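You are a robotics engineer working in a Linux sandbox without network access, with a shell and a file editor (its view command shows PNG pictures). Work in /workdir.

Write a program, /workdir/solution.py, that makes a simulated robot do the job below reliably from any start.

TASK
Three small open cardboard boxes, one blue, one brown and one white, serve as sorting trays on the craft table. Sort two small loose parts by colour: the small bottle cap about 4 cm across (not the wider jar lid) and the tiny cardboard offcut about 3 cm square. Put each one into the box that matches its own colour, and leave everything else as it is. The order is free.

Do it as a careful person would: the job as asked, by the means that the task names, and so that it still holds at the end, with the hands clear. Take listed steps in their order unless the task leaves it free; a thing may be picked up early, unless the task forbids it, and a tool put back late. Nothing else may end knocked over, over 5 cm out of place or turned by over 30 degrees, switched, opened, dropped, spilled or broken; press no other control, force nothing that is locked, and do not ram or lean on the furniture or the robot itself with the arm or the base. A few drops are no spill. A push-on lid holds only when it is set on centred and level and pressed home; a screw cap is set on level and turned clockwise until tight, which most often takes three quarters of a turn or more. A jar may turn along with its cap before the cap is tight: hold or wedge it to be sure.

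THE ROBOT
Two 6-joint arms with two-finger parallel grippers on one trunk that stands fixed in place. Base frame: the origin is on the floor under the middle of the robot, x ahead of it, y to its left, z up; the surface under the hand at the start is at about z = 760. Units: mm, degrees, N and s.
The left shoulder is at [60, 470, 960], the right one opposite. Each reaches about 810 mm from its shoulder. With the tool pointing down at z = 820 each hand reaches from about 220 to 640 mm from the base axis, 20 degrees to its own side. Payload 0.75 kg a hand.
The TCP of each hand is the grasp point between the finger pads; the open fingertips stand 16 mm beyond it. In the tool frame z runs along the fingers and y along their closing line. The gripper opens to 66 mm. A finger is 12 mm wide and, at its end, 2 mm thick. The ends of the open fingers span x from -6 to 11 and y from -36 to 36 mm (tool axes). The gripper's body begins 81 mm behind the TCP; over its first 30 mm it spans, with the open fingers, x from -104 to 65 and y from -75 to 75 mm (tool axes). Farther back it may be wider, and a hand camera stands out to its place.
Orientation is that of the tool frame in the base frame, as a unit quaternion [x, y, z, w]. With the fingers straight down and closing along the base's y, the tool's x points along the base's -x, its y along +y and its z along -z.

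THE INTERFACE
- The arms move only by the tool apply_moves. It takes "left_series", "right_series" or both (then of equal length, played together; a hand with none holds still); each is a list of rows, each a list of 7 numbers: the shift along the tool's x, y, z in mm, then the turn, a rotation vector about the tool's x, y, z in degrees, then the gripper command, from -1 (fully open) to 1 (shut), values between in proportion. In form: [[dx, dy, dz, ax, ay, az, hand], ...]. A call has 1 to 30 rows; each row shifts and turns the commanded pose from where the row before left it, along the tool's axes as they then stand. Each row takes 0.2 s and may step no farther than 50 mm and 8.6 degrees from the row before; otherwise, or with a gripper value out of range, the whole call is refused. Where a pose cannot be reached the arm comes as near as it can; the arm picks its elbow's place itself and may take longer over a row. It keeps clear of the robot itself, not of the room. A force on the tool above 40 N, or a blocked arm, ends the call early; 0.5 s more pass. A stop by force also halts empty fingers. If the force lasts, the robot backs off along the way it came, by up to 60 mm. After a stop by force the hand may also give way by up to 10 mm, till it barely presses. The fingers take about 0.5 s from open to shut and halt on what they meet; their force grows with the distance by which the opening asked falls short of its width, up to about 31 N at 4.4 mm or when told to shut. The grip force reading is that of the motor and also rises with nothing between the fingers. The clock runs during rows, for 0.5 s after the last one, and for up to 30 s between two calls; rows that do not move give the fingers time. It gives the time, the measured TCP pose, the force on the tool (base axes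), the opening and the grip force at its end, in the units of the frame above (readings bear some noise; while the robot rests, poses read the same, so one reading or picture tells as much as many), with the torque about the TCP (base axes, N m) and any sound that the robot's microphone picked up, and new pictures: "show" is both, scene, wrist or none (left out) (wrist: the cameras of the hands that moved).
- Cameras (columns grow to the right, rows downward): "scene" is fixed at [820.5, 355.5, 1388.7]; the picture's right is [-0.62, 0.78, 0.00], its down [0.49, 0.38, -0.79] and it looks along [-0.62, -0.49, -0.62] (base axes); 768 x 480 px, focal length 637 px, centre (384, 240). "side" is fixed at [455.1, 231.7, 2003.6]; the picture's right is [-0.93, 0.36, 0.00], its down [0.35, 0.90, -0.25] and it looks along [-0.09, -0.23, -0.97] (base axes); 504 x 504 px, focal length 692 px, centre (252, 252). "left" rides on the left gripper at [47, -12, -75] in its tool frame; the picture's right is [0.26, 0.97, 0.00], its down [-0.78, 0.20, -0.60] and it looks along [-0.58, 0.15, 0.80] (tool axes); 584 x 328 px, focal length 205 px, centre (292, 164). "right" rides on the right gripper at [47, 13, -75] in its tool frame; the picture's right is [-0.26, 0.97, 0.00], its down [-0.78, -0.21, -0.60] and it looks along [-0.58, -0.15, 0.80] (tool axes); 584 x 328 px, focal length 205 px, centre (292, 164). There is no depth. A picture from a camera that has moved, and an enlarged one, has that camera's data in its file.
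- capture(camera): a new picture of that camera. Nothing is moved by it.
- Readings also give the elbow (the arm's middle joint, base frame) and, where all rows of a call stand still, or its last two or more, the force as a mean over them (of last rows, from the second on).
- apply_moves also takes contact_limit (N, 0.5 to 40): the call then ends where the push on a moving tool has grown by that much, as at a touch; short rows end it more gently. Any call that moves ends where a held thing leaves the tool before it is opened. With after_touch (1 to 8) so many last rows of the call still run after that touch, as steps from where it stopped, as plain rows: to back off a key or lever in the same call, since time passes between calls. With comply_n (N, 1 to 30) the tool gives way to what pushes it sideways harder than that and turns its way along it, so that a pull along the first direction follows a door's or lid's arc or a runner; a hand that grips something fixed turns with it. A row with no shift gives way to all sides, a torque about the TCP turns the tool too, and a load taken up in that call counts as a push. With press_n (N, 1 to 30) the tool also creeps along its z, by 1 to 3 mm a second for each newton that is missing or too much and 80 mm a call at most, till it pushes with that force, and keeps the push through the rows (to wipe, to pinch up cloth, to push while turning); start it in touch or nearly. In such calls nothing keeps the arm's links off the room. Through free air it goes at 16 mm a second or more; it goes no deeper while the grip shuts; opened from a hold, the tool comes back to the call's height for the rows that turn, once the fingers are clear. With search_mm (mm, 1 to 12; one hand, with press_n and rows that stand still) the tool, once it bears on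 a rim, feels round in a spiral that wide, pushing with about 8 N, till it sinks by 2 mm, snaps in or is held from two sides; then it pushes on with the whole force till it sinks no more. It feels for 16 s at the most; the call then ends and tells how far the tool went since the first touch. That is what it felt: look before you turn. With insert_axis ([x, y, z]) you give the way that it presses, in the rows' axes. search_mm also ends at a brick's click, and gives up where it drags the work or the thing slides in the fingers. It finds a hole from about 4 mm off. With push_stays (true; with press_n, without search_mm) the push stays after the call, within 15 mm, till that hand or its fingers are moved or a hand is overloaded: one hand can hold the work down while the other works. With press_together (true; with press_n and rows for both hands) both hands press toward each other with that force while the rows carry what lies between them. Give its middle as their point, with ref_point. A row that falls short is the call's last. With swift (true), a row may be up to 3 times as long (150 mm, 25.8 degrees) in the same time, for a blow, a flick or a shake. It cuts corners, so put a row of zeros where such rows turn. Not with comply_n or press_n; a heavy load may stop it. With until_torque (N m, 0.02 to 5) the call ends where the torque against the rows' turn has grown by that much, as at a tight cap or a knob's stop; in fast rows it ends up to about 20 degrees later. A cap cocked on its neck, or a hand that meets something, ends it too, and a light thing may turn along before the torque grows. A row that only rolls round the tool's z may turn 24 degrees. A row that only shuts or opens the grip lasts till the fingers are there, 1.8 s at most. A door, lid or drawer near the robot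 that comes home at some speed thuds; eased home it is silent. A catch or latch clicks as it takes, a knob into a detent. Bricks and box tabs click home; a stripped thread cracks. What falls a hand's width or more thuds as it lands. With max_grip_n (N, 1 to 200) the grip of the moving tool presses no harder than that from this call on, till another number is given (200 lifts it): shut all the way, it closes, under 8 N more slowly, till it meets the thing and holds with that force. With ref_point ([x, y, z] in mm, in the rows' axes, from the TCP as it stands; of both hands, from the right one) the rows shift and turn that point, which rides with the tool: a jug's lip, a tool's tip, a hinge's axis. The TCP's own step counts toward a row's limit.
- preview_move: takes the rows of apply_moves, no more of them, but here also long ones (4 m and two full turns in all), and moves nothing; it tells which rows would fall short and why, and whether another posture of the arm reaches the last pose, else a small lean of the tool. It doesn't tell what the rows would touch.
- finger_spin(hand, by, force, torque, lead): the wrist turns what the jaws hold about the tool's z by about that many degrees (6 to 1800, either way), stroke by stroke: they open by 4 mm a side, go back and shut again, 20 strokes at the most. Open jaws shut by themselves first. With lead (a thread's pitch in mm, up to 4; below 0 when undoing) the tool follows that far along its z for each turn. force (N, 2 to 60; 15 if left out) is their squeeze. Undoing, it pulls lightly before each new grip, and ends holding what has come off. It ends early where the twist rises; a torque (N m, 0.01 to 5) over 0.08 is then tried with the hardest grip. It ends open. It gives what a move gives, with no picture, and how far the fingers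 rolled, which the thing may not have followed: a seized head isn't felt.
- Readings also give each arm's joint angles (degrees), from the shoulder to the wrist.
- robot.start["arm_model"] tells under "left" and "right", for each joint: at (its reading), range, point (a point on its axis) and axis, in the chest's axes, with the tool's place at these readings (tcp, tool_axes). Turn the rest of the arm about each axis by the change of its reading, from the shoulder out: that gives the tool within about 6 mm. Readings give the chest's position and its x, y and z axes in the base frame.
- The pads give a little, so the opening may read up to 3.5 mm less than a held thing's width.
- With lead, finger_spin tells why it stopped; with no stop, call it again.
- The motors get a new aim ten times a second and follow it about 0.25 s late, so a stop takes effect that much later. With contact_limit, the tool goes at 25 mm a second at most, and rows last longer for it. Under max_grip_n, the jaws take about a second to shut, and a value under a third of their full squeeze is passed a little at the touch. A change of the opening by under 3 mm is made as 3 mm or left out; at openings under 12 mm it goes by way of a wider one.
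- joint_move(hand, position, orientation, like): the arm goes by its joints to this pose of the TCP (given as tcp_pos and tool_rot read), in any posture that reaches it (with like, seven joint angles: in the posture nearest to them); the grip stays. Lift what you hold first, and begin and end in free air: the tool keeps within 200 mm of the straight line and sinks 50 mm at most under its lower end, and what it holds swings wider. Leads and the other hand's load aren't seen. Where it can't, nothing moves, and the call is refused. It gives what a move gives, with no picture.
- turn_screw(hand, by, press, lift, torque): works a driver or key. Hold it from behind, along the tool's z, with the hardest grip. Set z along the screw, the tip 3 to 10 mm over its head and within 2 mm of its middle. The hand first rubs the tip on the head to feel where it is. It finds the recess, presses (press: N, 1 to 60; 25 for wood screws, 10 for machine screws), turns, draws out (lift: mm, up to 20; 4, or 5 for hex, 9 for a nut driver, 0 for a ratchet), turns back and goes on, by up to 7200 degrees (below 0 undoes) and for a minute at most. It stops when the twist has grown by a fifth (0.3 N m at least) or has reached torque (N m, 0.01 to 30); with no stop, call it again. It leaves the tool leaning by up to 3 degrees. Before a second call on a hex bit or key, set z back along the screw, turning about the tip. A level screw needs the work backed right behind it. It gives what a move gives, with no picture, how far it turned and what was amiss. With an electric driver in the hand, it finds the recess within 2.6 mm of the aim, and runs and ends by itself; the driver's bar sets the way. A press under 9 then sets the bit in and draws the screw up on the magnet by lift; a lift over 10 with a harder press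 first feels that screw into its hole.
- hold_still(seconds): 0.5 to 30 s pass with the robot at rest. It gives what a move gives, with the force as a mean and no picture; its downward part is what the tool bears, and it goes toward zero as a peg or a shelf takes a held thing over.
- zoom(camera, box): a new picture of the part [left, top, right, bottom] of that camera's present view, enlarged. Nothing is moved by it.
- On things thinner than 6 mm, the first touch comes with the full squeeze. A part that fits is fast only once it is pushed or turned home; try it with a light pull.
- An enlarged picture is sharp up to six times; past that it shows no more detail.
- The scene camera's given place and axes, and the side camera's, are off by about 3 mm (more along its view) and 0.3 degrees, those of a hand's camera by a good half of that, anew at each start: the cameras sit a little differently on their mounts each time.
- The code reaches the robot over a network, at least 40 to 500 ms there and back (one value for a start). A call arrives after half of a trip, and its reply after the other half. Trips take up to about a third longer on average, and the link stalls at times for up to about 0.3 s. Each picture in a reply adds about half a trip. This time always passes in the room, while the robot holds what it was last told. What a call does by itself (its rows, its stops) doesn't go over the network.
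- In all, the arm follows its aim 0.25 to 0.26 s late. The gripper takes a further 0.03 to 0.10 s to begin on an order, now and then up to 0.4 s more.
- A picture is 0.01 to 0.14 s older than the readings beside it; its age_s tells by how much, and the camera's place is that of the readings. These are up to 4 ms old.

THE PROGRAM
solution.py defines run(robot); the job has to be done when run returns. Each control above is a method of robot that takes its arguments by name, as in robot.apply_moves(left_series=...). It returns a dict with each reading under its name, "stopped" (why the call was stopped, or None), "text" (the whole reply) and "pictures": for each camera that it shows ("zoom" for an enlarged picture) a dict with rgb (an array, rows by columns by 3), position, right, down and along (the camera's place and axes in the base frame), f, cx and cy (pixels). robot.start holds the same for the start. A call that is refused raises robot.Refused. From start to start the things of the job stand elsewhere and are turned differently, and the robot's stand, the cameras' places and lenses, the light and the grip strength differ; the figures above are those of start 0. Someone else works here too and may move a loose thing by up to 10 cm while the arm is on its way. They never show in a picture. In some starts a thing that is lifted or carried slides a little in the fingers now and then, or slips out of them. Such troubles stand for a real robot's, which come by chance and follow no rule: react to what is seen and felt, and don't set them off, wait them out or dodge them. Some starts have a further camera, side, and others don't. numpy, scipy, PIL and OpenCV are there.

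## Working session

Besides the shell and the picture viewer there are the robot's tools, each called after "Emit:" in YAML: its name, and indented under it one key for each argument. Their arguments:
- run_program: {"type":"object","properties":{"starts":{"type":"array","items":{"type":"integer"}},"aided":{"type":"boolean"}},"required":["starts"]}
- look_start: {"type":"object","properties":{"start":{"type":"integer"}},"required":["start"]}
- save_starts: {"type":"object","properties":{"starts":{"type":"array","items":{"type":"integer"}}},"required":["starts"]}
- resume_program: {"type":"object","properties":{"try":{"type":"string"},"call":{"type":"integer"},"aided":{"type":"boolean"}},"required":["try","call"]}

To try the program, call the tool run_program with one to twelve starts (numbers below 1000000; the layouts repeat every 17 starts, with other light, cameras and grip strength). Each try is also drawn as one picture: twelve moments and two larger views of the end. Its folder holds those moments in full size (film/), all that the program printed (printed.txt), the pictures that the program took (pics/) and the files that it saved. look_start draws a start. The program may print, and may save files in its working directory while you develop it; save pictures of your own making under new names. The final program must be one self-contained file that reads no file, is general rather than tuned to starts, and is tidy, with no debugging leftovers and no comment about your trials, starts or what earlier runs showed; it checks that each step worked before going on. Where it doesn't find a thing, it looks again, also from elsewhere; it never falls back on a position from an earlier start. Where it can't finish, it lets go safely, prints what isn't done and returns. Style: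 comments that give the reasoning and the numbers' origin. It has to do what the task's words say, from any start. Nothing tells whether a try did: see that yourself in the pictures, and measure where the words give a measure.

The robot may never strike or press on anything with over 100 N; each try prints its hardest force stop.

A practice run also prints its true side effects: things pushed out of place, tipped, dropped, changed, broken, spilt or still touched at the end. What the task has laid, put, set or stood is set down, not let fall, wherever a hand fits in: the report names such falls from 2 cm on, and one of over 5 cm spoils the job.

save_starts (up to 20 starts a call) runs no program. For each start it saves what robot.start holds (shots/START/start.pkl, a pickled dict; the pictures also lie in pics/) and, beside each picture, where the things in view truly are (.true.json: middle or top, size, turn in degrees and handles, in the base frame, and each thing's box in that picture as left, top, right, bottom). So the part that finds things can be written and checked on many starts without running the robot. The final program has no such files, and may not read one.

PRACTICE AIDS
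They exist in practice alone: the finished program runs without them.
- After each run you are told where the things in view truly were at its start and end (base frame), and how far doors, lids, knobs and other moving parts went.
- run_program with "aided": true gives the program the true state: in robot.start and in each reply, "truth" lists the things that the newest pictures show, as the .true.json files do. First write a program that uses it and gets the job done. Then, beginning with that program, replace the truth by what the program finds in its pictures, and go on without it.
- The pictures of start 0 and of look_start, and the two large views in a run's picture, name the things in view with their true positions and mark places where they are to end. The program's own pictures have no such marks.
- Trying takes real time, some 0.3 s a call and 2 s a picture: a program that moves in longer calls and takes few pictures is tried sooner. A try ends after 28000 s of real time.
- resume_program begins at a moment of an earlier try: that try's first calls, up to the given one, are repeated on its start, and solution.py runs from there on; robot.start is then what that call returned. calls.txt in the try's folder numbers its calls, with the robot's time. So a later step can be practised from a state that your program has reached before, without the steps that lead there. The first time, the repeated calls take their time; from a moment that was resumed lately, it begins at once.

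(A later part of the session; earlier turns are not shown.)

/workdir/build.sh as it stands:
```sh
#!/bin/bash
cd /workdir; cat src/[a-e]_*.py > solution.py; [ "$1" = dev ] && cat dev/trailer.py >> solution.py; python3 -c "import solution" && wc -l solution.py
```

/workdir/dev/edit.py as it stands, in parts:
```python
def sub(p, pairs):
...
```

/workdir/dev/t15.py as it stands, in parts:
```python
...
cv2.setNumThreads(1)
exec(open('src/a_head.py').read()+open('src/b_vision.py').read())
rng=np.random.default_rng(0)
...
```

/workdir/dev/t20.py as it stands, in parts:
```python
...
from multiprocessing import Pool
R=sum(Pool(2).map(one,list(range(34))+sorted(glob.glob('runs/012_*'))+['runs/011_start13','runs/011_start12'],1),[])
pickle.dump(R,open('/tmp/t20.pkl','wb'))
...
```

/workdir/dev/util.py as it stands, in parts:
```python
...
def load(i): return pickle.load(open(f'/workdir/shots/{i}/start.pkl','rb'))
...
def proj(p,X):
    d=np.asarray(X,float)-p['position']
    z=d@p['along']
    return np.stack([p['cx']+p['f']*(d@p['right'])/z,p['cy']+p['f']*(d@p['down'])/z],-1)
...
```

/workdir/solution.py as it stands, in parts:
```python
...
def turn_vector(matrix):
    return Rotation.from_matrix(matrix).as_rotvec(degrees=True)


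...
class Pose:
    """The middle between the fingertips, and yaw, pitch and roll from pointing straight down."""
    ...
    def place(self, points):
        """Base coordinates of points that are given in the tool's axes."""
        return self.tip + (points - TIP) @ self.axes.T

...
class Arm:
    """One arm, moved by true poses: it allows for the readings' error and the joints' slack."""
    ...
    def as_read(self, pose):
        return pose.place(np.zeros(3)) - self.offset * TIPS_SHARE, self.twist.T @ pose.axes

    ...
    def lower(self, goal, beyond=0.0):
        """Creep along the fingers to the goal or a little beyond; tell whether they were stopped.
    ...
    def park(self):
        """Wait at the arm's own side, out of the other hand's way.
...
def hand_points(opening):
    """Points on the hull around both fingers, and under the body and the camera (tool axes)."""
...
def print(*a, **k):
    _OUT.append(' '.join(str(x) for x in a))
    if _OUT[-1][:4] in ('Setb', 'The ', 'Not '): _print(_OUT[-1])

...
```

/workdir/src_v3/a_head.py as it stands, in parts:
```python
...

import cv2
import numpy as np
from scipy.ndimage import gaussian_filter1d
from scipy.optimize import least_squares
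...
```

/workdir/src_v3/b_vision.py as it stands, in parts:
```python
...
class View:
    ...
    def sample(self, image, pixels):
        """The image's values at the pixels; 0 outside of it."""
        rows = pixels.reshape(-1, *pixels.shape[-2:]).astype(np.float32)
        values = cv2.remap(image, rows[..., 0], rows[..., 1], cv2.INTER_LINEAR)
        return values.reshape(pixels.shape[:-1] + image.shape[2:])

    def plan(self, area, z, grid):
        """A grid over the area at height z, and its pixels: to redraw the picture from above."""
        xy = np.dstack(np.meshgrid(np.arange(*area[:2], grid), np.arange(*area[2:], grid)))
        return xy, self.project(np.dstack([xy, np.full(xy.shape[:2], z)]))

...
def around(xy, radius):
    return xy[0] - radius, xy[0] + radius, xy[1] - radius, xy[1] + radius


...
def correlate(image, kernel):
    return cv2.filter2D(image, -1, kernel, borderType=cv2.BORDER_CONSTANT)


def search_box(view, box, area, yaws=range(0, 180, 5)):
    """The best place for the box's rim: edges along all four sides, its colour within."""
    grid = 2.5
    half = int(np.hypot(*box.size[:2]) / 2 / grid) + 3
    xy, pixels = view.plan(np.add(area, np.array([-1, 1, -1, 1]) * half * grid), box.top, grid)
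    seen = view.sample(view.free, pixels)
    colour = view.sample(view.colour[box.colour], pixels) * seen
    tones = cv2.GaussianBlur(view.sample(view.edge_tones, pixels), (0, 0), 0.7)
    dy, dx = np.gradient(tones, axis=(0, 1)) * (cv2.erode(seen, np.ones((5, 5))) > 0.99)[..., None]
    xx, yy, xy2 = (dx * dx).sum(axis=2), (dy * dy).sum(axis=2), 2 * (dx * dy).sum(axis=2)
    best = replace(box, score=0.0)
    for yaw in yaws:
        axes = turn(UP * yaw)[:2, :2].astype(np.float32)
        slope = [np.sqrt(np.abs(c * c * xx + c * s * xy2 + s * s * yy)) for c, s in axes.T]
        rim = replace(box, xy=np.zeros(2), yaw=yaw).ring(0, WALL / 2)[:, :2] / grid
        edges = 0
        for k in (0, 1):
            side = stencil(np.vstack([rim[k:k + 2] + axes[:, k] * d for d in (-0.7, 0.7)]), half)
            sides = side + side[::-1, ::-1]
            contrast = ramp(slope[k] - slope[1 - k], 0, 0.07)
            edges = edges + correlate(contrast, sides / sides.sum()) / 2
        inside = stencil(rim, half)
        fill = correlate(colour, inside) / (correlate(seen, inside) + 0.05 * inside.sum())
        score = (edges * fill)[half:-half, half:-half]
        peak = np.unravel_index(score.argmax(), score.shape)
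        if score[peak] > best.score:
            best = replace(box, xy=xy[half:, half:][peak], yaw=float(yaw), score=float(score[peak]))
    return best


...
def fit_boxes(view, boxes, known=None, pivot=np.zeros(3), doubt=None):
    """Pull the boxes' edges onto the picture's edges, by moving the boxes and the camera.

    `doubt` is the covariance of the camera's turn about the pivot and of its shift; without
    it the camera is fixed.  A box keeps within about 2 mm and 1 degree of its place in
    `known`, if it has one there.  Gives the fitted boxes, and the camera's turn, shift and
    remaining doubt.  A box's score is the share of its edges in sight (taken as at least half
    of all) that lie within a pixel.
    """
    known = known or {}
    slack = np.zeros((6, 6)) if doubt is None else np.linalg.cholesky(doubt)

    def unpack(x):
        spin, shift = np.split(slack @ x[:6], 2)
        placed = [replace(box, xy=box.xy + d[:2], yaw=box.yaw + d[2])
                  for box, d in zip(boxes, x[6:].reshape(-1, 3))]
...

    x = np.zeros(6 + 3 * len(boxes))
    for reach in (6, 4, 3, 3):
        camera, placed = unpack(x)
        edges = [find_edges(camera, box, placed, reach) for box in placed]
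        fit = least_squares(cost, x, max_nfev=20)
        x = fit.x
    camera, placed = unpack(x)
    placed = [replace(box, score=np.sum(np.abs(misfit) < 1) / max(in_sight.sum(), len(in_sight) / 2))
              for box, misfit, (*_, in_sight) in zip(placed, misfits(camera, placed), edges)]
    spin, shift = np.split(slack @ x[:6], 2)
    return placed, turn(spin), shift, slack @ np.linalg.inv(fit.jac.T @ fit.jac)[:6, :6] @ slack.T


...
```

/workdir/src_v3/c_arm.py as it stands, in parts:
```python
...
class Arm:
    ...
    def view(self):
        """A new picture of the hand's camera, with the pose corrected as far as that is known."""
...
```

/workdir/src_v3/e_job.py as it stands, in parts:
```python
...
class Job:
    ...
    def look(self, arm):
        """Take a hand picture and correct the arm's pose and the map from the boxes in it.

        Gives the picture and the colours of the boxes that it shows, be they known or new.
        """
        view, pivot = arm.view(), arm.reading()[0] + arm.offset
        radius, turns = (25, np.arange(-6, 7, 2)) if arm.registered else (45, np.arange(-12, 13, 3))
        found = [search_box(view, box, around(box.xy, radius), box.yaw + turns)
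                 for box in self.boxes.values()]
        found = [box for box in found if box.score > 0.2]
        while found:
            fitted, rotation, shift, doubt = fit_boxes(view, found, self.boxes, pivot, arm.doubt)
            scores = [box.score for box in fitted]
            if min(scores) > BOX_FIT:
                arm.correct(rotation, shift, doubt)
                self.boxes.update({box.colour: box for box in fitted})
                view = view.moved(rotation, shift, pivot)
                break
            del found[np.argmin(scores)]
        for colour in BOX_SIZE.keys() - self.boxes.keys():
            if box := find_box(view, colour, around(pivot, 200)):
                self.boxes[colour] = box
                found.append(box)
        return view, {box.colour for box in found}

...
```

View /tmp/a.png

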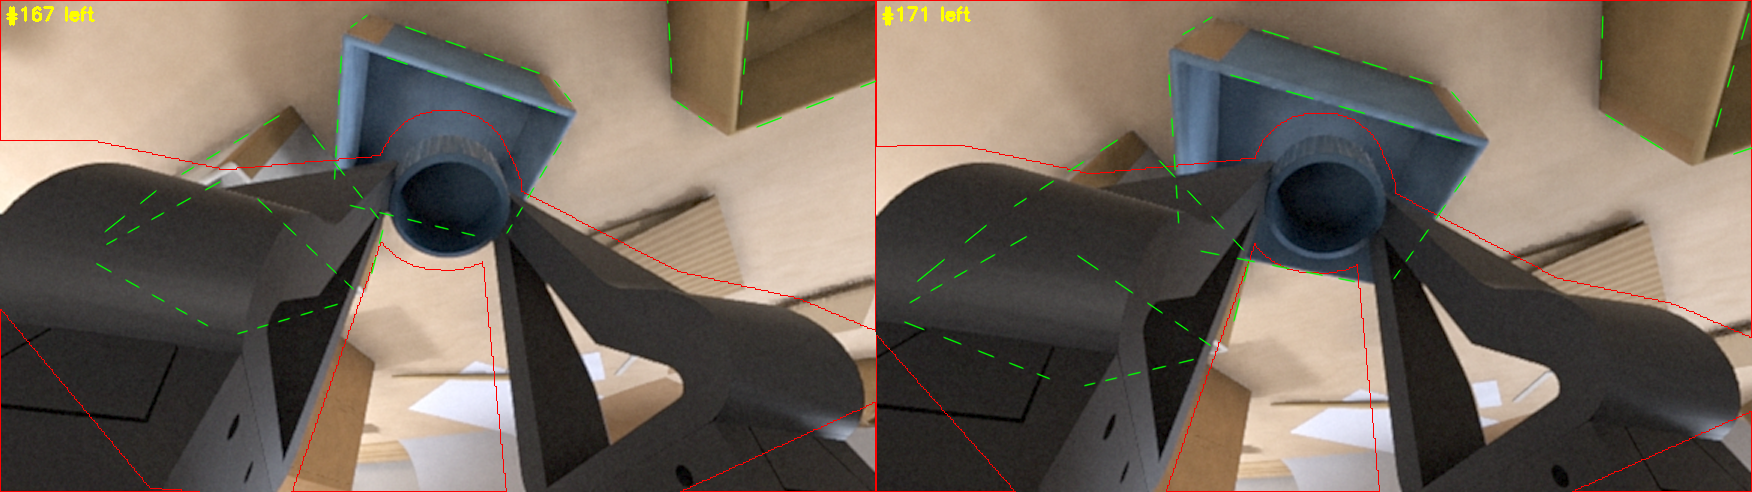

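```bash
cd /workdir && python3 - <<'E'
import sys; sys.path.insert(0,'dev')
from edit import sub
sub('src/b_vision.py',[(('def search_box(view','    tones = cv2.GaussianBlur(view.sample(view.edge_tones'),'''def search_box(view, box, area, yaws=range(0, 180, 5), spread=None):
    """The best place for the box: edges along its rim, and its colour within rim and foot.

    With a `spread`, places that far from where the box stands count for less.
    """
    grid = 2.5
    half = int(np.hypot(*box.size[:2]) / 2 / grid) + 3
    area = np.add(area, np.array([-1, 1, -1, 1]) * half * grid)
    xy, pixels = view.plan(area, box.top, grid)
    seen = view.sample(view.free, pixels)
    layers = np.dstack([view.colour[box.colour] * view.free, view.free])
    layers = np.dstack([view.sample(layers, view.plan(area, z, grid)[1]) for z in (box.top, box.foot)])
    weight = np.exp(-0.5 * np.sum((xy - box.xy) ** 2, axis=2) / spread ** 2) if spread else 1
'''),
('''        fill = correlate(colour, inside) / (correlate(seen, inside) + 0.05 * inside.sum())
        score = (edges * fill)[half:-half, half:-half]
''','''        shares = correlate(layers, inside / inside.sum())
        fill = shares[..., ::2] / (shares[..., 1::2] + 0.05)
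        V = os.environ.get('V', '')
        fill = fill[..., 0] if 'r' in V else fill.min(axis=2) if 'm' in V else fill.prod(axis=2)
        score = (edges * fill * (1 if 'n' in V else weight))[half:-half, half:-half]
''')])
sub('src/a_head.py',[('import cv2\n','import cv2\nimport os\n')])
sub('src/e_job.py',[('''        radius, turns = (25, np.arange(-6, 7, 2)) if arm.registered else (45, np.arange(-12, 13, 3))
        found = [search_box(view, box, around(box.xy, radius), box.yaw + turns)
''','''        radius, turns = (25, np.arange(-6, 7, 2)) if arm.registered else (45, np.arange(-12, 13, 3))
        found = [search_box(view, box, around(box.xy, radius), box.yaw + turns, spread=0.7 * radius)
''')])
E
for v in r mn m p; do echo "== $v"; V=$v python3 dev/replay.py $(cat /tmp/runs) 2>&1 | cut -c1-170 | tail -14; done > /tmp/out.txt 2>&1 &
sleep 570; cat /tmp/out.txt
```

```text
== r
012_start5 #120 l [409. 162. 859.][ 4. -1.  2.] [ 4.9 -2.4 -2.7 -2.3  8.1 -8.7]  MISS
013_start214 #65 r [453. -79. 862.][-18.  -7.  -1.] [-0.8 -0.4 -1.4 -4.2 -0.3  0.2] bl0.92 wh0.71 OFF white 9
013_start214 #69 r [ 467. -165.  938.][-0.  0. -0.] [-1.  -0.4 -1.5 -4.5 -1.5 -0.3] bl0.95 wh0.72 OFF white 9
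013_start214 #71 r [395. -40. 941.][-0. -5.  6.] [-0.8 -0.3 -1.5 -3.3 -1.3 -0. ] bl1.00 br0.95 wh0.67 OFF white 9
013_start214 #73 r [ 416. -328.  940.][ 0. -1.  0.] [-1.  -0.3 -1.4 -4.  -1.3 -0.8] bl0.57 wh0.72 OFF white 9
015_start102 #168 r [509. -16. 868.][  5. -28.   7.] [ 2.   0.5 -2.4  5.5 13.   1.1] bl0.86 OFF blue 10
015_start102 #173 r [492. -46. 938.][ -0. -14.  14.] [ 2.   0.5 -2.5  6.6 12.   0.7] bl1.00 OFF blue 10
016_start226 #171 l [411.  -3. 824.][-42.  -8.  -0.] [ 4.1 -1.7 -3.   8.5  1.3 -7.1]  MISS
{'looks': 394, 'miss': 2, 'false': 0, 'late': 0, 'lost': 0, 't': 99} seen 523 score 0.885 0.69
map err [1.2 3.2 8.4 9.8] jump99 [0.8 0.8 0.5 6.5 5.4 3.3] [1.7 1.2 0.7 7.  7.9 4.5]
rel cap [1.5 2.9 5.4 7.5] offcut [ 2.6  4.5 10.2 13.5] yaw [0.4 0.7 1.1 1.3] jump x10 [ 1.4  1.3  1.1 11.4 11.3  5.9]
== mn
012_start5 #120 l [408. 161. 859.][ 4. -1.  2.] [ 5.2 -2.7 -2.5 -3.3  7.2 -8.5]  MISS
012_start8 #42 r [ 555. -119.  832.][ 11. -20.   4.] [ 3.2  2.5 -1.7 -1.6 -7.6  0.3]  MISS
013_start214 #41 r [452. -77. 866.][-18.  -8.   0.] [-0.8 -0.4 -1.3 -2.6  0.7  0.3] bl0.84 wh0.87 OFF white 10 rel [ 0.1 -0.3]
013_start214 #65 r [453. -79. 862.][-18.  -7.  -1.] [-0.8 -0.4 -1.4 -4.  -0.2  0.2] bl0.92 wh0.71 OFF white 10
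015_start102 #168 r [509. -16. 868.][  5. -28.   7.] [ 2.   0.5 -2.5  5.3 13.   1.1] bl0.86 OFF blue 10
016_start226 #171 l [410.  -3. 824.][-42.  -8.  -0.] [ 4.2 -1.7 -3.1  7.7  1.7 -7. ]  MISS
{'looks': 394, 'miss': 3, 'false': 0, 'late': 0, 'lost': 0, 't': 116} seen 511 score 0.887 0.69
map err [ 1.1  2.4  5.7 10.3] jump99 [0.8 0.9 0.6 6.4 5.8 3. ] [1.9 1.2 0.8 7.1 7.8 4.2]
rel cap [1.6 3.3 5.4 6.2] offcut [ 2.8  4.6 10.4 13.6] yaw [0.4 0.7 1.1 1.3] jump x10 [ 1.5  1.3  1.1 11.9 11.4  5.9]
== m
```

```bash
cd /workdir && sleep 120; tail -22 /tmp/out.txt | awk '/== m$/{f=1} f'; cat dev/t19.py
```

```text
== m
012_start5 #120 l [408. 161. 859.][ 4. -1.  2.] [ 5.1 -2.7 -2.6 -3.2  7.2 -8.5]  MISS
012_start8 #42 r [ 555. -119.  832.][ 11. -20.   5.] [ 3.2  2.5 -1.8 -1.6 -7.6  0.4]  MISS
013_start214 #65 r [453. -79. 862.][-18.  -7.  -0.] [-0.8 -0.4 -1.4 -4.1 -0.3  0.2] bl0.92 wh0.71 OFF white 9
013_start214 #69 r [ 467. -165.  938.][-0.  0. -0.] [-1.  -0.4 -1.4 -4.4 -1.5 -0.3] bl0.95 wh0.72 OFF white 9
013_start214 #71 r [395. -40. 941.][-0. -5.  6.] [-0.8 -0.3 -1.4 -3.2 -1.3 -0.1] bl1.00 br0.89 wh0.67 OFF white 9
013_start214 #73 r [ 416. -328.  940.][ 0. -1.  0.] [-1.  -0.3 -1.4 -3.9 -1.3 -0.8] bl0.57 wh0.72 OFF white 9
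015_start102 #168 r [509. -16. 868.][  5. -28.   7.] [ 2.   0.4 -2.5  5.3 13.1  1.1] bl0.90 OFF blue 10
016_start226 #171 l [410.  -3. 824.][-42.  -8.  -0.] [ 4.1 -1.7 -3.1  7.7  1.7 -7.1]  MISS
{'looks': 394, 'miss': 3, 'false': 0, 'late': 0, 'lost': 0, 't': 93} seen 502 score 0.89 0.69
map err [1.3 3.1 7.3 9.8] jump99 [0.8 0.8 0.6 6.2 5.8 3.2] [1.4 1.2 0.7 7.1 7.8 3.8]
rel cap [1.5 3.4 5.3 7.5] offcut [ 2.8  4.9 10.2 13.5] yaw [0.3 0.7 1.1 1.4] jump x10 [ 1.4  1.3  1.1 11.2 11.4  6.1]
== p
import sys; sys.path.insert(0,'dev')
import replay as P
from replay import *
sb,fb=P.search_box,P.fit_boxes
def s2(v,b,*a):
    r=sb(v,b,*a)
    if v.focal<300: print('   search',b.colour,b.xy,round(b.yaw,1),'->',r.xy,round(r.yaw,1),round(r.score,2))
    return r
def f2(v,*a):
    r=fb(v,*a)
    if v.focal<300: print('   fit',[(b.colour,b.xy,round(b.yaw,1),round(b.score,2)) for b in r[0]],turn_vector(r[1]),r[2])
    return r
P.search_box,P.fit_boxes=s2,f2
lk=Job.look
def l2(s,a): print('look',a.side,a.pose.tip,a.read('joint angles')); return lk(s,a)
Job.look=l2
replay(sys.argv[1])
```

```bash
cd /workdir && sleep 60; tail -9 /tmp/out.txt | awk '/== p$/{f=1} f'; sed -i 's/def s2(v,b,\*a):/def s2(v,b,*a,**k):/; s/r=sb(v,b,\*a)/r=sb(v,b,*a,**k)/' dev/t19.py; (V=m python3 dev/t19.py runs/012_start5 | grep -A6 "look left \[40[89].* 16[0-2].* 85[89]" | cut -c1-170) & (V=m python3 dev/t19.py runs/012_start8 | grep -A6 "look right \[ 55[45].* 83[12]"| cut -c1-170;  V=m python3 dev/t19.py runs/016_start226 | grep -A6 "look left \[4[01].* 82[34]"| cut -c1-170); wait; python3 dev/ov.py runs/012_start5 /tmp/a1.png 120;  python3 dev/ov.py runs/012_start8 /tmp/a2.png 42; python3 -c "
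import cv2,numpy as np
a,b=cv2.imread('/tmp/a1.png'),cv2.imread('/tmp/a2.png'); cv2.imwrite('/tmp/a.png',np.hstack([a[:,:876],b[:,:876]]))"
```

```text
== p
look right [ 554.6 -119.2  832.4] [ 38.5  45.6   0.   62.5 -10.4  52.3  29.2]
   search brown [549.2  50.1] 30.8 -> [551.7  52.6] 28.8 0.12
   search white [ 517.9 -255.3] 89.8 -> [ 517.9 -255.3] 93.8 0.07
   search blue [ 574.2 -114.8] 101.1 -> [ 574.2 -114.8] 101.1 0.2
look right [ 543.5 -123.1  857.3] [ 38.8  41.6   0.   65.  -10.1  54.2  28.5]
   search brown [549.2  50.1] 30.8 -> [546.7  47.6] 28.8 0.2
   search white [ 517.9 -255.3] 89.8 -> [ 515.4 -255.3] 91.8 0.13
look left [408.4 161.  859.3] [40.4 28.7  0.  83.9  3.7 66.8 45.7]
   search brown [408.  163.3] 94.5 -> [413.  160.8] 96.5 0.39
   search white [ 413.5 -147.9] 90.3 -> [ 413.5 -147.9] 90.3 0.0
   search blue [465.2   3.9] 50.1 -> [462.7   3.9] 56.1 0.07
   fit [('brown', array([408.7, 163. ]), np.float64(94.4), np.float64(0.53))] [-0.1  0.3 -0.1] [-3.8  1.5  1.6]
look left [411.3 160.7 818.3] [40.2 32.2  0.  86.4  3.6 60.2 45.6]
   search brown [408.  163.3] 94.5 -> [410.5 160.8] 96.5 0.33
look left [419.8 156.1 823.6] [  40.6   30.7    0.    88.5    4.9   58.7 -134.7]
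   search blue [422.8 -11.8] 48.9 -> [422.8 -11.8] 46.9 0.14
   search brown [419.7 156.5] 93.9 -> [419.7 156.5] 97.9 0.38
   fit [('brown', array([420.3, 156.5]), np.float64(94.3), np.float64(0.93))] [-0.   0.4 -0.1] [-2.   0.1  0.3]
   search white None 0.0 -> [403.8  55.9] 65.0 0.02
look left [419.7 157.9 858.3] [  40.5   28.2    0.    85.3    3.9   65.1 -133.5]
   search blue [422.8 -11.8] 48.9 -> [420.3 -11.8] 48.9 0.42
--
look left [410.2  -2.7 824.4] [53.5 47.4  0.  57.7  2.  64.7 14.1]
   search blue [419.9 -11.3] 48.0 -> [417.4  -8.8] 50.0 0.27
   search brown [419.9 156.9] 94.0 -> [417.4 149.4] 100.0 0.06
   search white [ 421.6 -152.3] 90.6 -> [ 436.6 -144.8] 84.6 0.0
   fit [('blue', array([419.6, -10.9]), np.float64(48.1), np.float64(0.44))] [-0.  -0.  -0.1] [ 1.3 -1.6 -0.1]
look left [405.6 157.1 940.6] [40.8 21.5  0.  79.7  4.3 77.6 43.2]
   search blue [419.9 -11.3] 48.0 -> [422.4 -11.3] 50.0 0.48
```

View /tmp/a.png

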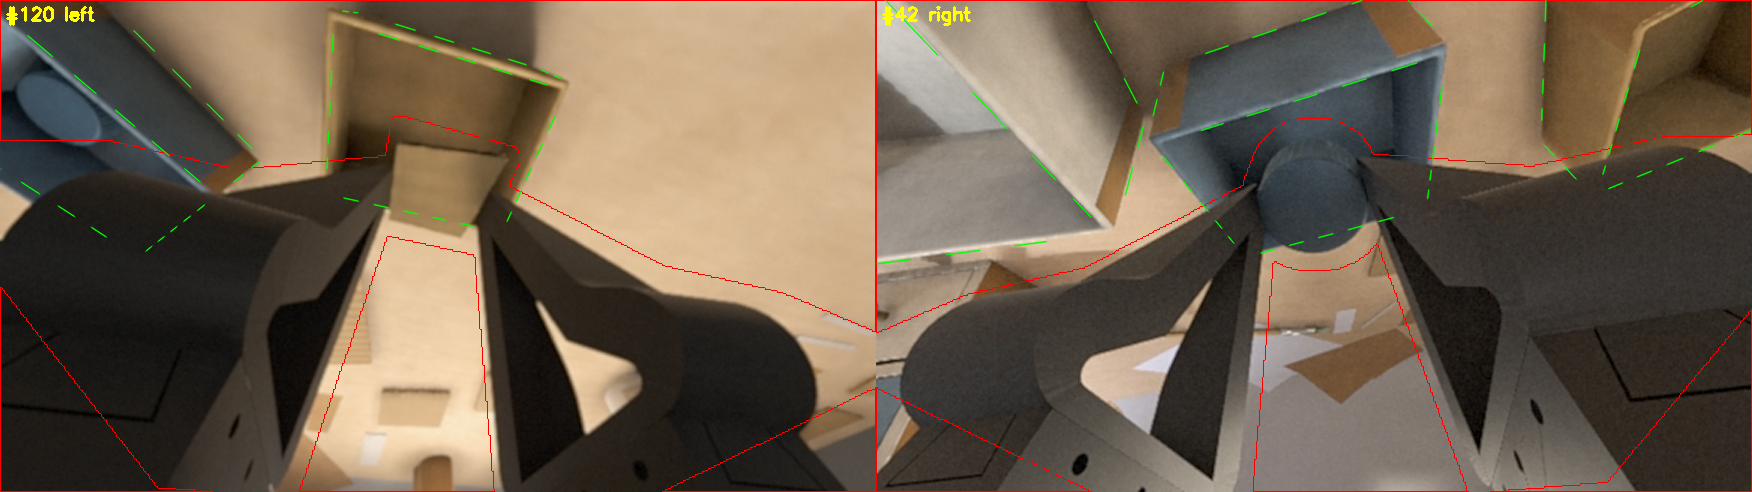

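```bash
cd /workdir && awk '/== p$/{f=1} f' /tmp/out.txt | tail -8; python3 - <<'E'
import sys; sys.path.insert(0,'dev')
from edit import sub
sub('src/b_vision.py',[('len(in_sight) / 2)','0.4 * len(in_sight))')])
sub('src/e_job.py',[('if box.score > 0.2]','if box.score > 0.14]'),('spread=0.7 * radius','spread=1.1 * radius')])
E
for v in mn m pn; do echo "== $v"; V=$v python3 dev/replay.py $(cat /tmp/runs) 2>&1 | cut -c1-170 | tail -14; done > /tmp/out.txt 2>&1 &
sleep 575; cat /tmp/out.txt
```

```text
== p
== mn
012_start15 #74 l [457. 149. 866.][23.  1. -0.] [-2.7  1.4 -4.3 -6.2 -2.  -2. ]  MISS
013_start214 #65 r [453. -79. 862.][-18.  -7.  -0.] [-0.8 -0.5 -1.4 -4.7 -0.2  0.2] bl0.88 wh0.85 OFF white 8
016_start224 #199 l [349.  75. 824.][-165.   17.   -0.] [  2.9  -1.1  -2.1  15.  -10.9   1.8] br0.64 OFF brown 21
016_start224 #218 l [435.  88. 863.][-191.    1.   -1.] [  2.9  -1.1  -2.1  15.  -10.9   1.8]  MISS
016_start224 #224 l [443.  87. 831.][-191.    1.   -1.] [  2.9  -1.1  -2.1  15.  -10.9   1.8]  MISS
016_start226 #171 l [410.  -2. 825.][-42.  -8.  -0.] [ 4.1 -1.7 -3.2  7.7  2.  -6.8]  MISS
{'looks': 394, 'miss': 4, 'false': 0, 'late': 0, 'lost': 0, 't': 132} seen 552 score 0.905 0.72
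map err [ 1.1  2.5  4.7 21.2] jump99 [0.9 0.9 0.5 6.7 5.7 3. ] [1.9 1.2 0.6 7.9 7.8 4.2]
rel cap [1.5 3.  4.5 5.5] offcut [ 2.6  4.6 10.9 13.6] yaw [0.3 0.6 0.9 1.2] jump x10 [ 1.3  1.3  1.  11.5 11.   5.7]
== m
013_start214 #65 r [453. -79. 862.][-18.  -7.  -0.] [-0.8 -0.5 -1.4 -4.7 -0.3  0.2] bl0.92 wh0.85 OFF white 8
{'looks': 394, 'miss': 0, 'false': 0, 'late': 0, 'lost': 0, 't': 126} seen 554 score 0.908 0.74
map err [1.1 2.4 4.4 8.1] jump99 [0.9 0.9 0.5 6.4 5.4 3. ] [1.9 1.2 0.8 7.1 7.8 4.3]
rel cap [1.5 3.  4.8 6.2] offcut [ 2.7  4.4 10.  13.5] yaw [0.3 0.6 0.8 1.1] jump x10 [ 1.3  1.3  1.  11.1 11.   5.8]
== pn
012_start5 #120 l [408. 160. 859.][ 4. -1.  2.] [ 5.  -2.4 -3.  -3.3  6.3 -8.6]  MISS
012_start8 #39 r [ 543. -125.  863.][ 11. -19.   4.] [ 3.1  2.7 -1.8 -1.8 -7.8  0.9] br0.69 MISS
012_start8 #42 r [ 554. -119.  833.][ 11. -20.   4.] [ 3.1  2.7 -1.8 -1.8 -7.8  0.9]  MISS
013_start214 #65 r [453. -79. 862.][-17.  -7.  -1.] [-0.8 -0.4 -1.3 -4.1 -0.3  0.3] bl0.92 wh0.79 OFF white 9
013_start214 #69 r [ 467. -165.  938.][-0.  0. -0.] [-1.  -0.4 -1.4 -4.4 -1.4 -0.3] bl0.95 wh0.72 OFF white 9
013_start214 #71 r [395. -40. 941.][-0. -5.  6.] [-0.8 -0.3 -1.4 -3.4 -1.2  0. ] bl1.00 br0.89 wh0.67 OFF white 9
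013_start214 #73 r [ 417. -327.  940.][ 0. -1.  0.] [-1.  -0.4 -1.5 -3.3 -1.3 -0.8] wh0.72 OFF white 9
015_start102 #168 r [509. -16. 868.][  5. -28.   7.] [ 2.   0.5 -2.5  5.3 13.1  1.1] bl0.90 OFF blue 10
016_start226 #95 l [420. 156. 824.][-176.    0.    0.] [ 4.5 -1.3 -3.3  5.9  5.  -5.1]  MISS
{'looks': 394, 'miss': 4, 'false': 0, 'late': 0, 'lost': 0, 't': 165} seen 473 score 0.894 0.7
map err [1.3 3.1 7.6 9.7] jump99 [1.  0.9 0.7 6.4 5.8 3.1] [1.4 1.1 0.7 7.  7.8 4.3]
rel cap [1.5 4.  5.9 7.5] offcut [ 2.8  4.8 10.6 13.6] yaw [0.3 0.7 1.2 1.3] jump x10 [ 1.5  1.3  1.1 10.8 11.4  6. ]
```

```bash
cd /workdir && pkill -f replay.py; python3 - <<'E'
import sys; sys.path.insert(0,'dev')
from edit import sub
sub('src/b_vision.py',[(("        fill = shares[..., ::2]","        peak = np.unravel_index(score.argmax(), score.shape)"),'''        fill = np.min(shares[..., ::2] / (shares[..., 1::2] + 0.05), axis=2)
        score = (edges * fill * weight)[half:-half, half:-half]
'''),
('''A box's score is the share of its edges in sight (taken as at least half
    of all) that lie within a pixel.''','''A box's score is the share of its edges in sight (taken as at least 40 %
    of all) that lie within a pixel.''')])
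sub('src/a_head.py',[('import cv2\nimport os\n','import cv2\n')])
E
python3 dev/replay.py -v $(cat /tmp/runs) > /tmp/v.txt 2>&1; python3 dev/big.py /tmp/v.txt | cut -c1-160; tail -3 /tmp/v.txt
```

```text
   NONE 011_start13 #7 r [ 370. -164.  864.][-0.  3. -0.] [-1.7  0.3  2.8  2.7 -8.4  0.8] 
011_start13 #25 r [425. -38. 865.][-19.   3.   6.] [-2.5 -0.1  2.8 -3.9 -2.9 -0.1] bl0.56 rel [3.7 1.3]
   NONE 011_start3 #57 l [325. 145. 866.][119.  20.  -0.] [ 2.5 -1.3 -3.5  4.7  6.6  0.1] 
012_start15 #74 l [458. 145. 865.][23.  1. -0.] [-3.   1.4 -4.1 -5.2 -5.9 -3.7] br0.94 rel [3.6 0.3]
   NONE 012_start5 #147 r [ 612. -375.  937.][ -0. -11.   3.] [-0.3  0.4 -2.3 -5.9  2.9 -2.3] 
   NONE 012_start5 #151 r [ 610. -371.  938.][  0. -11.   2.] [-0.2  0.3 -2.  -5.8  3.9 -1.7] 
012_start8 #102 l [535.  75. 863.][121.  24.  -1.] [-0.9  1.9 -0.6 -1.2  1.9 -0.6] br1.00 rel [-1.5  4.2]
012_start8 #106 l [540.  62. 825.][121.  24.  -0.] [-0.8  1.8 -0.6 -2.1  0.6 -2.5] br1.00 rel [-3.3  2.6]
   NONE 013_start204 #6 r [ 356. -147.  940.][ 0. -0. -0.] [0. 0. 0. 0. 0. 0.] 
   NONE 013_start204 #11 r [ 373. -155.  867.][ 0. -0.  0.] [ 2.2  0.5 -2.5 -0.4  0.6 -0.3] 
013_start204 #32 r [507. -30. 863.][184.  24. -12.] [ 2.2  0.6 -2.8 -3.2  0.6 -1.7] bl1.00 br0.69 rel [-4.6 -1.4]
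013_start204 #40 r [505. -27. 862.][184.  24. -12.] [ 2.2  0.8 -2.5 -3.3  0.6 -1.4] bl1.00 br0.81 rel [-4.8 -2.1]
013_start204 #45 r [520. -21. 834.][184.  24. -12.] [ 2.3  1.  -2.4 -2.3  1.  -2.1] bl1.00 br0.80 rel [-4.  -1.6]
013_start204 #90 l [484. 108. 862.][-15.  -4.  -0.] [-0.1  1.7 -0.5 -3.3  2.6  1.7] br0.95 rel [ 5. -1.]
013_start204 #93 l [491. 109. 825.][-15.  -4.  -0.] [-0.2  1.6 -0.4 -3.2  2.7  2.1] br1.00 rel [ 4.9 -1.2]
   NONE 013_start214 #95 r [ 542. -114.  939.][ -0. -16.  12.] [-0.9 -0.5 -1.4 -3.8 -1.  -0.4] 
   NONE 013_start214 #104 r [ 567. -250.  940.][-0. -7.  3.] [-1.2 -0.4 -1.3 -2.7 -0.7 -0.6] 
   NONE 013_start220 #16 r [ 360. -149.  945.][-0. -1.  0.] [ 2.  -0.9 -3.4 -1.7  4.3  1.5] 
   NONE 013_start220 #22 r [ 374. -151.  866.][-20.  -0.   0.] [ 2.4 -0.8 -4.  -2.   3.9  1.9] 
013_start220 #97 l [471. 123. 865.][16.  0. -0.] [-2.  -0.5  4.4  2.4 -1.8 -4.6] br1.00 rel [-3.   2.6]
013_start220 #101 l [471. 125. 823.][16.  0. -1.] [-2.  -0.6  4.3  2.8 -1.9 -4.6] br0.90 rel [-2.2  2.8]
   NONE 015_start102 #74 r [ 368. -141.  865.][ 0. -0. -0.] [ 1.7  0.5 -2.6 -0.9  6.1  1.2] 
   NONE 015_start102 #113 l [555. 352. 940.][ 0.  0. -0.] [-0.4  1.8 -0.5 -2.   9.4 -1.5] 
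015_start222 #44 l [433. 174. 863.][ 2. -0.  0.] [-1.   0.8  3.6  0.7  7.3 -1.8] br0.88 rel [-4.   2.5]
015_start222 #49 l [433. 175. 826.][ 2. -0.  1.] [-1.   0.5  3.4 -1.8  7.2 -1.9] br0.71 rel [-6.9  3.1]
015_start222 #139 r [ 539. -142.  830.][193.   4.  -0.] [ 1.1  1.3  1.8  3.3  4.6 -1.8] bl0.90 rel [ 6.2 -0.8]
016_start223 #56 l [477. 155. 864.][-113.    1.    0.] [-0.2 -2.8  0.3  5.7 -8.7 -3.3] bl0.94 br1.00 wh0.78 rel [ 4.8 12.7]
016_start223 #59 l [478. 153. 823.][-113.   -0.    0.] [-0.1 -2.9  0.3  5.7 -8.9 -2.5] bl0.86 br0.81 rel [ 5.1 11.9]
   NONE 016_start224 #73 l [306. 127. 867.][-222.   25.   -1.] [ 2.7 -1.5 -1.6  6.2 -2.9  4.6] 
016_start224 #218 l [422.  98. 862.][-190.    1.   -1.] [ 2.7 -1.4 -1.7  1.4 -0.5  0.6] br1.00 rel [-3.9 -0. ]
   NONE 016_start225 #8 l [286. 115. 868.][30. -0. -0.] [ 0.6  1.6  1.5 -3.6  1.2 -1.5] 
   NONE 016_start226 #39 l [275. 172. 864.][-212.   29.    1.] [ 3.8 -1.7 -3.6  6.2  4.1 -4.7] 
   NONE 016_start226 #41 l [280. 159. 863.][-208.   25.    0.] [ 3.8 -1.7 -3.6  6.2  4.1 -4.7] 
016_start226 #182 l [409.  -5. 864.][-222.    8.   -4.] [ 4.1 -1.2 -3.   8.7  5.6 -6.4] bl1.00 rel [2.7 2.4]
016_start226 #188 l [412.  -7. 821.][-222.    8.   -4.] [ 4.1 -1.2 -3.1  9.9  3.8 -6.6] bl0.88 rel [4.4 0.2]
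{'looks': 394, 'miss': 0, 'false': 0, 'late': 0, 'lost': 0, 't': 117} seen 554 score 0.908 0.74
map err [1.1 2.4 4.4 8.1] jump99 [0.9 0.9 0.5 6.4 5.4 3. ] [1.9 1.2 0.8 7.1 7.8 4.3]
rel cap [1.5 3.  4.8 6.2] offcut [ 2.7  4.4 10.  13.5] yaw [0.3 0.6 0.8 1.1] jump x10 [ 1.3  1.3  1.  11.1 11.   5.8]
```

```bash
cd /workdir && sed -i "s#sorted(glob.glob('runs/012_\*'))+\['runs/011_start13','runs/011_start12'\]#sorted(glob.glob('runs/012_*'))+sorted(glob.glob('runs/013_*'))+['runs/011_start13']#; s/list(range(34))/allstarts()/" dev/t20.py && timeout 570 python3 dev/t20.py | cut -c1-1500
```

```text
(no output)
```

```bash
cd /workdir && (python3 dev/t20.py > /tmp/t20.txt 2>&1 &) ; grep -v "^  mv" runs/016_start223/dev.txt | awk '/offcut has slipped/{f=1} /FAULT cap/{f=0} f' | grep -v "s0.00\|WATCH\|plan_release" | cut -c1-170 | head -30; python3 - <<'E'
import sys; sys.path.insert(0,'dev')
from util import *
# the stand's front edge: triangulate by plotting candidate edges
ims=[]
for s in (0,13,102):
    p=load(s)['pictures']['scene']; im=(255*(p['rgb']/255.)**0.55).astype(np.uint8)
    for x,z,c in ((140,833,(0,255,0)),(190,760,(255,0,0))):
        u=proj(p,np.array([[x,y,z] for y in range(-600,601,50)],float))
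        for a in u: cv2.circle(im,tuple(np.round(a).astype(int)),2,c,-1)
    ims.append(im)
cv2.imwrite('/tmp/a.png',np.hstack(ims[:2])[...,::-1])
E
```

```text
Setback: the offcut has slipped out
OPEN 66.0 65.9
search_table view off/br [399.2 100.8] 42.0 s0.71 0.8s
search_table view cap/bl [328.5 -53.8] 0.0 s0.61 0.0s
SURVEY ['box/bl [487.5 -53.4] 111.0 s0.81', 'box/br [477.  154.1] 156.7 s0.94', 'box/wh [ 427.8 -203.4] 90.0 s1.00', 'off/br [399.2 100.8] 42.0 s0.71', 'cap/bl [328.5 -53
LOOK#34 [-1.1 -2.8  0.3] [ 6.1 -7.8 -1.3] sd[1.  0.8 0.8] ['box/br [476.9 154.2] 156.5 s0.93', 'box/bl [487.5 -53.7] 111.1 s0.62'] 1.1s
search_table view off/br [399.2 101.5] 42.0 s0.77 0.1s
plan_grasp left plan [399.2 101.5 760. ][42.  0.  0.] o52 c1.4 0.0s
plan_grasp right plan [399.2 101.5 762.8][222.  28.   0.] o52 c8.0 0.0s
plan_grasp left plan [399.2 101.5 760. ][42.  0.  0.] o52 c1.4 0.0s
LOOK#36 [-1.  -2.7  0.2] [ 5.8 -8.4 -1.3] sd[0.8 0.7 0.8] ['box/br [477.  154.3] 156.8 s1.00'] 0.8s
search_table view off/br [399.2 101.5] 42.0 s0.78 0.1s
plan_grasp left plan [399.2 101.5 760. ][42.  0.  0.] o52 c0.5 0.0s
OPEN 52.5 52.2
LOOK#40 [-1.  -2.6  0.2] [ 5.5 -8.6 -1.4] sd[0.7 0.6 0.8] ['box/br [477.1 154.3] 156.9 s0.95'] 0.7s
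search_table view off/br [399.2 100.8] 42.0 s0.79 0.1s
LOOK#43 [-0.8 -2.6  0.1] [ 5.6 -9.2 -1.7] sd[0.6 0.6 0.8] ['box/br [477.1 154.4] 157.0 s1.00'] 0.8s
search_table view off/br [399.2 100.8] 42.0 s0.80 0.2s
LOWER True [399.1 100.4 761.4][41.9 -0.4 -0.5] goal [399.2 100.8 760. ][42.  0.  0.]
SHUT 27.8 15.3 [398.5 101.3 761.2][41.7 -0.3 -0.2]
LOOK#56 [-0.2 -2.8  0.3] [ 5.7 -8.5 -3.3] sd[0.5 0.7 0.5] ['box/br [477.  154.3] 156.8 s0.89', 'box/bl [488.3 -53.5] 111.1 s0.75', 'box/wh [ 427.1 -203.6] 90.0 s0.62'] 1.
LOOK#59 [-0.1 -2.9  0.3] [ 5.7 -8.6 -2.4] sd[0.5 0.7 0.6] ['box/br [476.7 154.2] 156.6 s0.81', 'box/bl [488.6 -53.4] 111.0 s0.75'] 1.0s
LOWER True [477.5 153.7 764.7][-113.1   -0.2    0.1] goal [476.7 154.2 763.2][-113.4    0.     0. ]
OPEN 33.1 33.3
OPEN 66.0 65.9
LOOK#77 [-0.1 -3.   0.7] [ 4.  -7.4 -2.8] sd[0.5 0.6 0.5] ['box/br [478.6 153.3] 156.7 s0.96', 'box/bl [487.8 -52.8] 111.1 s0.90', 'box/wh [ 426.8 -203.6] 89.9 s0.76'] 1.
search_floor view off/br [471.6 142.3] 75.0 s1.00 0.2s
search_table view off/br [ 517.2 -423.5] 6.0 s0.18 1.6s
search_table view cap/bl [328.5 -53.8] 0.0 s0.60 0.1s
SURVEY ['box/bl [487.8 -52.8] 111.1 s0.90', 'box/br [478.6 153.3] 156.7 s0.96', 'box/wh [ 426.8 -203.6] 89.9 s0.76', 'off/br [ 517.2 -423.5] 6.0 s0.18', 'cap/bl [328.5 -5
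```

View /tmp/a.png

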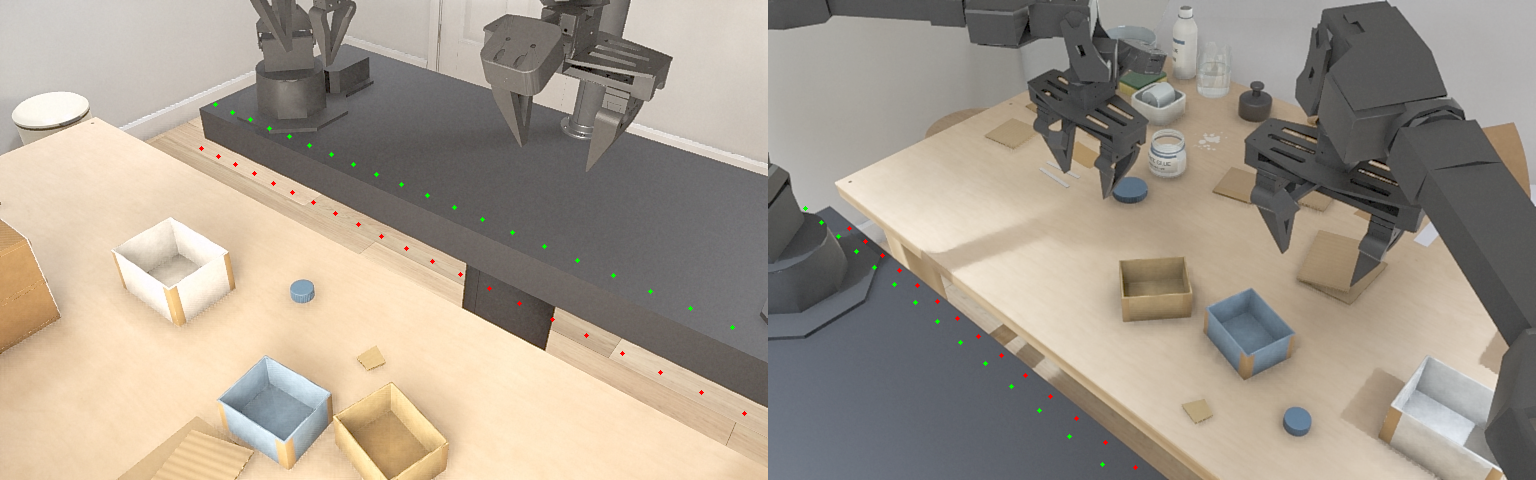

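```bash
cd /workdir && ./build.sh && cat >> solution.py <<'E'


def run(robot):
    arm = Arm(robot, "left")
    arm.park(); Arm(robot, "right").park()
    tcp0, axes0 = arm.command
    first = True
    for yaw, pitch, roll, z in ((0,0,0,760),(-180,0,0,760),(-90,0,0,760),(-162,32,0,800),(-162,32,0,763),(0,-32,0,800),(0,-16,0,763),(-90,0,28,800),(-180,16,0,763),(-180,16,0,800)):
        lo, hi = 150, 400
        for _ in range(7):
            x = (lo + hi) / 2
            tcp, axes = arm.as_read(Pose(np.array([x, 100, z], float), np.array([yaw, pitch, roll], float)))
            half = Pose(np.array([380, 100, 900], float), np.array([yaw / 2, pitch, roll], float))
            rows, last = [], (tcp0, axes0)
            for t, a in (arm.as_read(half), arm.as_read(Pose(np.array([380, 100, z], float), np.array([yaw, pitch, roll], float))), (tcp, axes)):
                rows.append([*(last[1].T @ (t - last[0])), *turn_vector(last[1].T @ a), -1.0]); last = t, a
            r = robot.preview_move(left_series=np.array(rows).tolist())
            short = 'short' in r['text'] and 'no row' not in r['text'].lower() and 'none' not in r['text'].lower()
            if first or (short and _ == 1 and yaw == 0 and pitch == 0): print(x, r['text'][:300]); first = False
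            if short: lo = x; why = r['text'][:130]
            else: hi = x
        P = Pose(np.array([hi, 100, z], float), np.array([yaw, pitch, roll], float)).place(hand_points(66))
        k = np.hypot(np.maximum(P[:, 0] - 160, 0), np.maximum(P[:, 2] - 833, 0)).argmin()
        print(yaw, pitch, roll, z, 'limit x', round(hi), 'nearest', P[k].round(), why if lo > 150 else '')
E
```

```text
1224 solution.py
```

Emit:
run_program:
  starts: [3]
  aided: true

```text
start 3: the program ran to its end; ended at 11 s after 72 calls; force stops 0; side effects: none; picture: runs/017_start3/film.png
truly, at the start (base frame, mm): lid middle [320.0, -100.0, 768.0], turned -90.0 degrees; blue cardboard box middle [457.0, -98.0, 785.0], turned -67.0 degrees; cardboard offcut middle [344.0, 115.0, 762.0], turned 32.0 degrees; brown cardboard box middle [425.0, 101.0, 785.0], turned -103.0 degrees; white cardboard box middle [420.0, -250.0, 795.0], turned -90.0 degrees; blue cardboard drawer middle [607.0, -376.0, 852.0], slid to 0.0 (shut 0.0, open 82.0); white cardboard drawer middle [607.0, -376.0, 787.0], slid to 0.0 (shut 0.0, open 82.0); smooth cardboard piece middle [604.0, -9.0, 762.0], turned 179.0 degrees; ribbed cardboard piece middle [612.0, 17.0, 766.0], turned -165.0 degrees; cardboard drawer organiser middle [615.0, -465.0, 829.0], turned -90.0 degrees; green cardboard drawer middle [607.0, -465.0, 787.0], slid to 0.0 (shut 0.0, open 82.0)
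truly, at the end (base frame, mm): lid middle [320.0, -100.0, 768.0], turned -90.0 degrees; blue cardboard box middle [457.0, -98.0, 785.0], turned -67.0 degrees; cardboard offcut middle [344.0, 115.0, 762.0], turned 32.0 degrees; brown cardboard box middle [425.0, 101.0, 785.0], turned -103.0 degrees; white cardboard box middle [420.0, -250.0, 795.0], turned -90.0 degrees; blue cardboard drawer middle [607.0, -376.0, 852.0], slid to 0.0 (shut 0.0, open 82.0); lid middle [535.0, 385.0, 767.0], turned -90.0 degrees; narrow card strip middle [477.0, 524.0, 761.0], turned -94.0 degrees; yellow cardboard drawer middle [607.0, -465.0, 852.0], slid to 0.0 (shut 0.0, open 82.0); narrow card strip middle [505.0, 530.0, 761.0], turned -87.0 degrees; cardboard drawer organiser middle [615.0, -465.0, 829.0], turned -90.0 degrees; white cardboard drawer middle [607.0, -376.0, 787.0], slid to 0.0 (shut 0.0, open 82.0); red cardboard drawer middle [607.0, -555.0, 852.0], slid to 0.0 (shut 0.0, open 82.0); green cardboard drawer middle [607.0, -465.0, 787.0], slid to 0.0 (shut 0.0, open 82.0); gummed tape strip middle [565.0, 535.0, 761.0], its own corners [[543.0, 581.0, 763.0], [539.0, 491.0, 763.0], [587.0, 489.0, 763.0], [591.0, 579.0, 763.0]], 100% lying open; glue jar middle [640.0, 385.0, 794.0], turned -90.0 degrees
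truly, parts that move: blue cardboard drawer slides from 0 (shut) to 82 (open) mm: 0 at the start, 0 to 0 on the way, 0 at the end; white cardboard drawer slides from 0 (shut) to 82 (open) mm: 0 at the start, 0 to 0 on the way, 0 at the end; green cardboard drawer slides from 0 (shut) to 82 (open) mm: 0 at the start, 0 to 0 on the way, 0 at the end; red cardboard drawer slides from 0 (shut) to 82 (open) mm: 0 at the start, 0 to 0 on the way, 0 at the end; yellow cardboard drawer slides from 0 (shut) to 82 (open) mm: 0 at the start, 0 to 0 on the way, 0 at the end
275.0 every row is in reach
0 0 0 760 limit x 199 nearest [152.  75. 839.] left hand would fall short: row 3 (row 3: the arm would meet the robot's body; short by 4.0 mm and 0.0 degrees; no clear posture r
-180 0 0 760 limit x 203 nearest [172. 160. 835.] left hand would fall short: row 3 (row 3: the arm would meet the robot's body; short by 6.0 mm and 0.0 degrees; no clear posture r
-90 0 0 760 limit x 232 nearest [172.  75. 820.] left hand would fall short: row 3 (row 3: the arm would meet the robot's body; short by 3.0 mm and 0.0 degrees; no clear posture r
-162 32 0 800 limit x 232 nearest [ 87.  84. 825.] left hand would fall short: row 3 (row 3: the arm would meet the robot's body; short by 3.0 mm and 0.0 degrees; no clear posture r
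-162 32 0 763 limit x 341 nearest [197.  84. 788.] left hand would fall short: row 3 (row 3: the arm would meet the robot's body; short by 4.0 mm and 0.0 degrees; no clear posture r
0 -32 0 800 limit x 207 nearest [113.  75. 834.] left hand would fall short: row 3 (row 3: the arm would meet the robot's body; short by 4.0 mm and 0.0 degrees; no clear posture r
0 -16 0 763 limit x 216 nearest [150.  75. 826.] left hand would fall short: row 3 (row 3: the arm would meet the robot's body; short by 5.0 mm and 0.0 degrees; no clear posture r
-90 0 28 800 limit x 252 nearest [166.  71. 834.] left hand would fall short: row 3 (row 3: the arm would meet the robot's body; short by 4.0 mm and 0.0 degrees; no clear posture r
-180 16 0 763 limit x 222 nearest [ 92. 130. 827.] left hand would fall short: row 3 (row 3: the arm would meet the robot's body; short by 4.0 mm and 0.0 degrees; no clear posture r
-180 16 0 800 limit x 199 nearest [167. 154. 838.] left hand would fall short: row 3 (row 3: the arm would meet the robot's body; short by 4.0 mm and 0.0 degrees; no clear posture r
```

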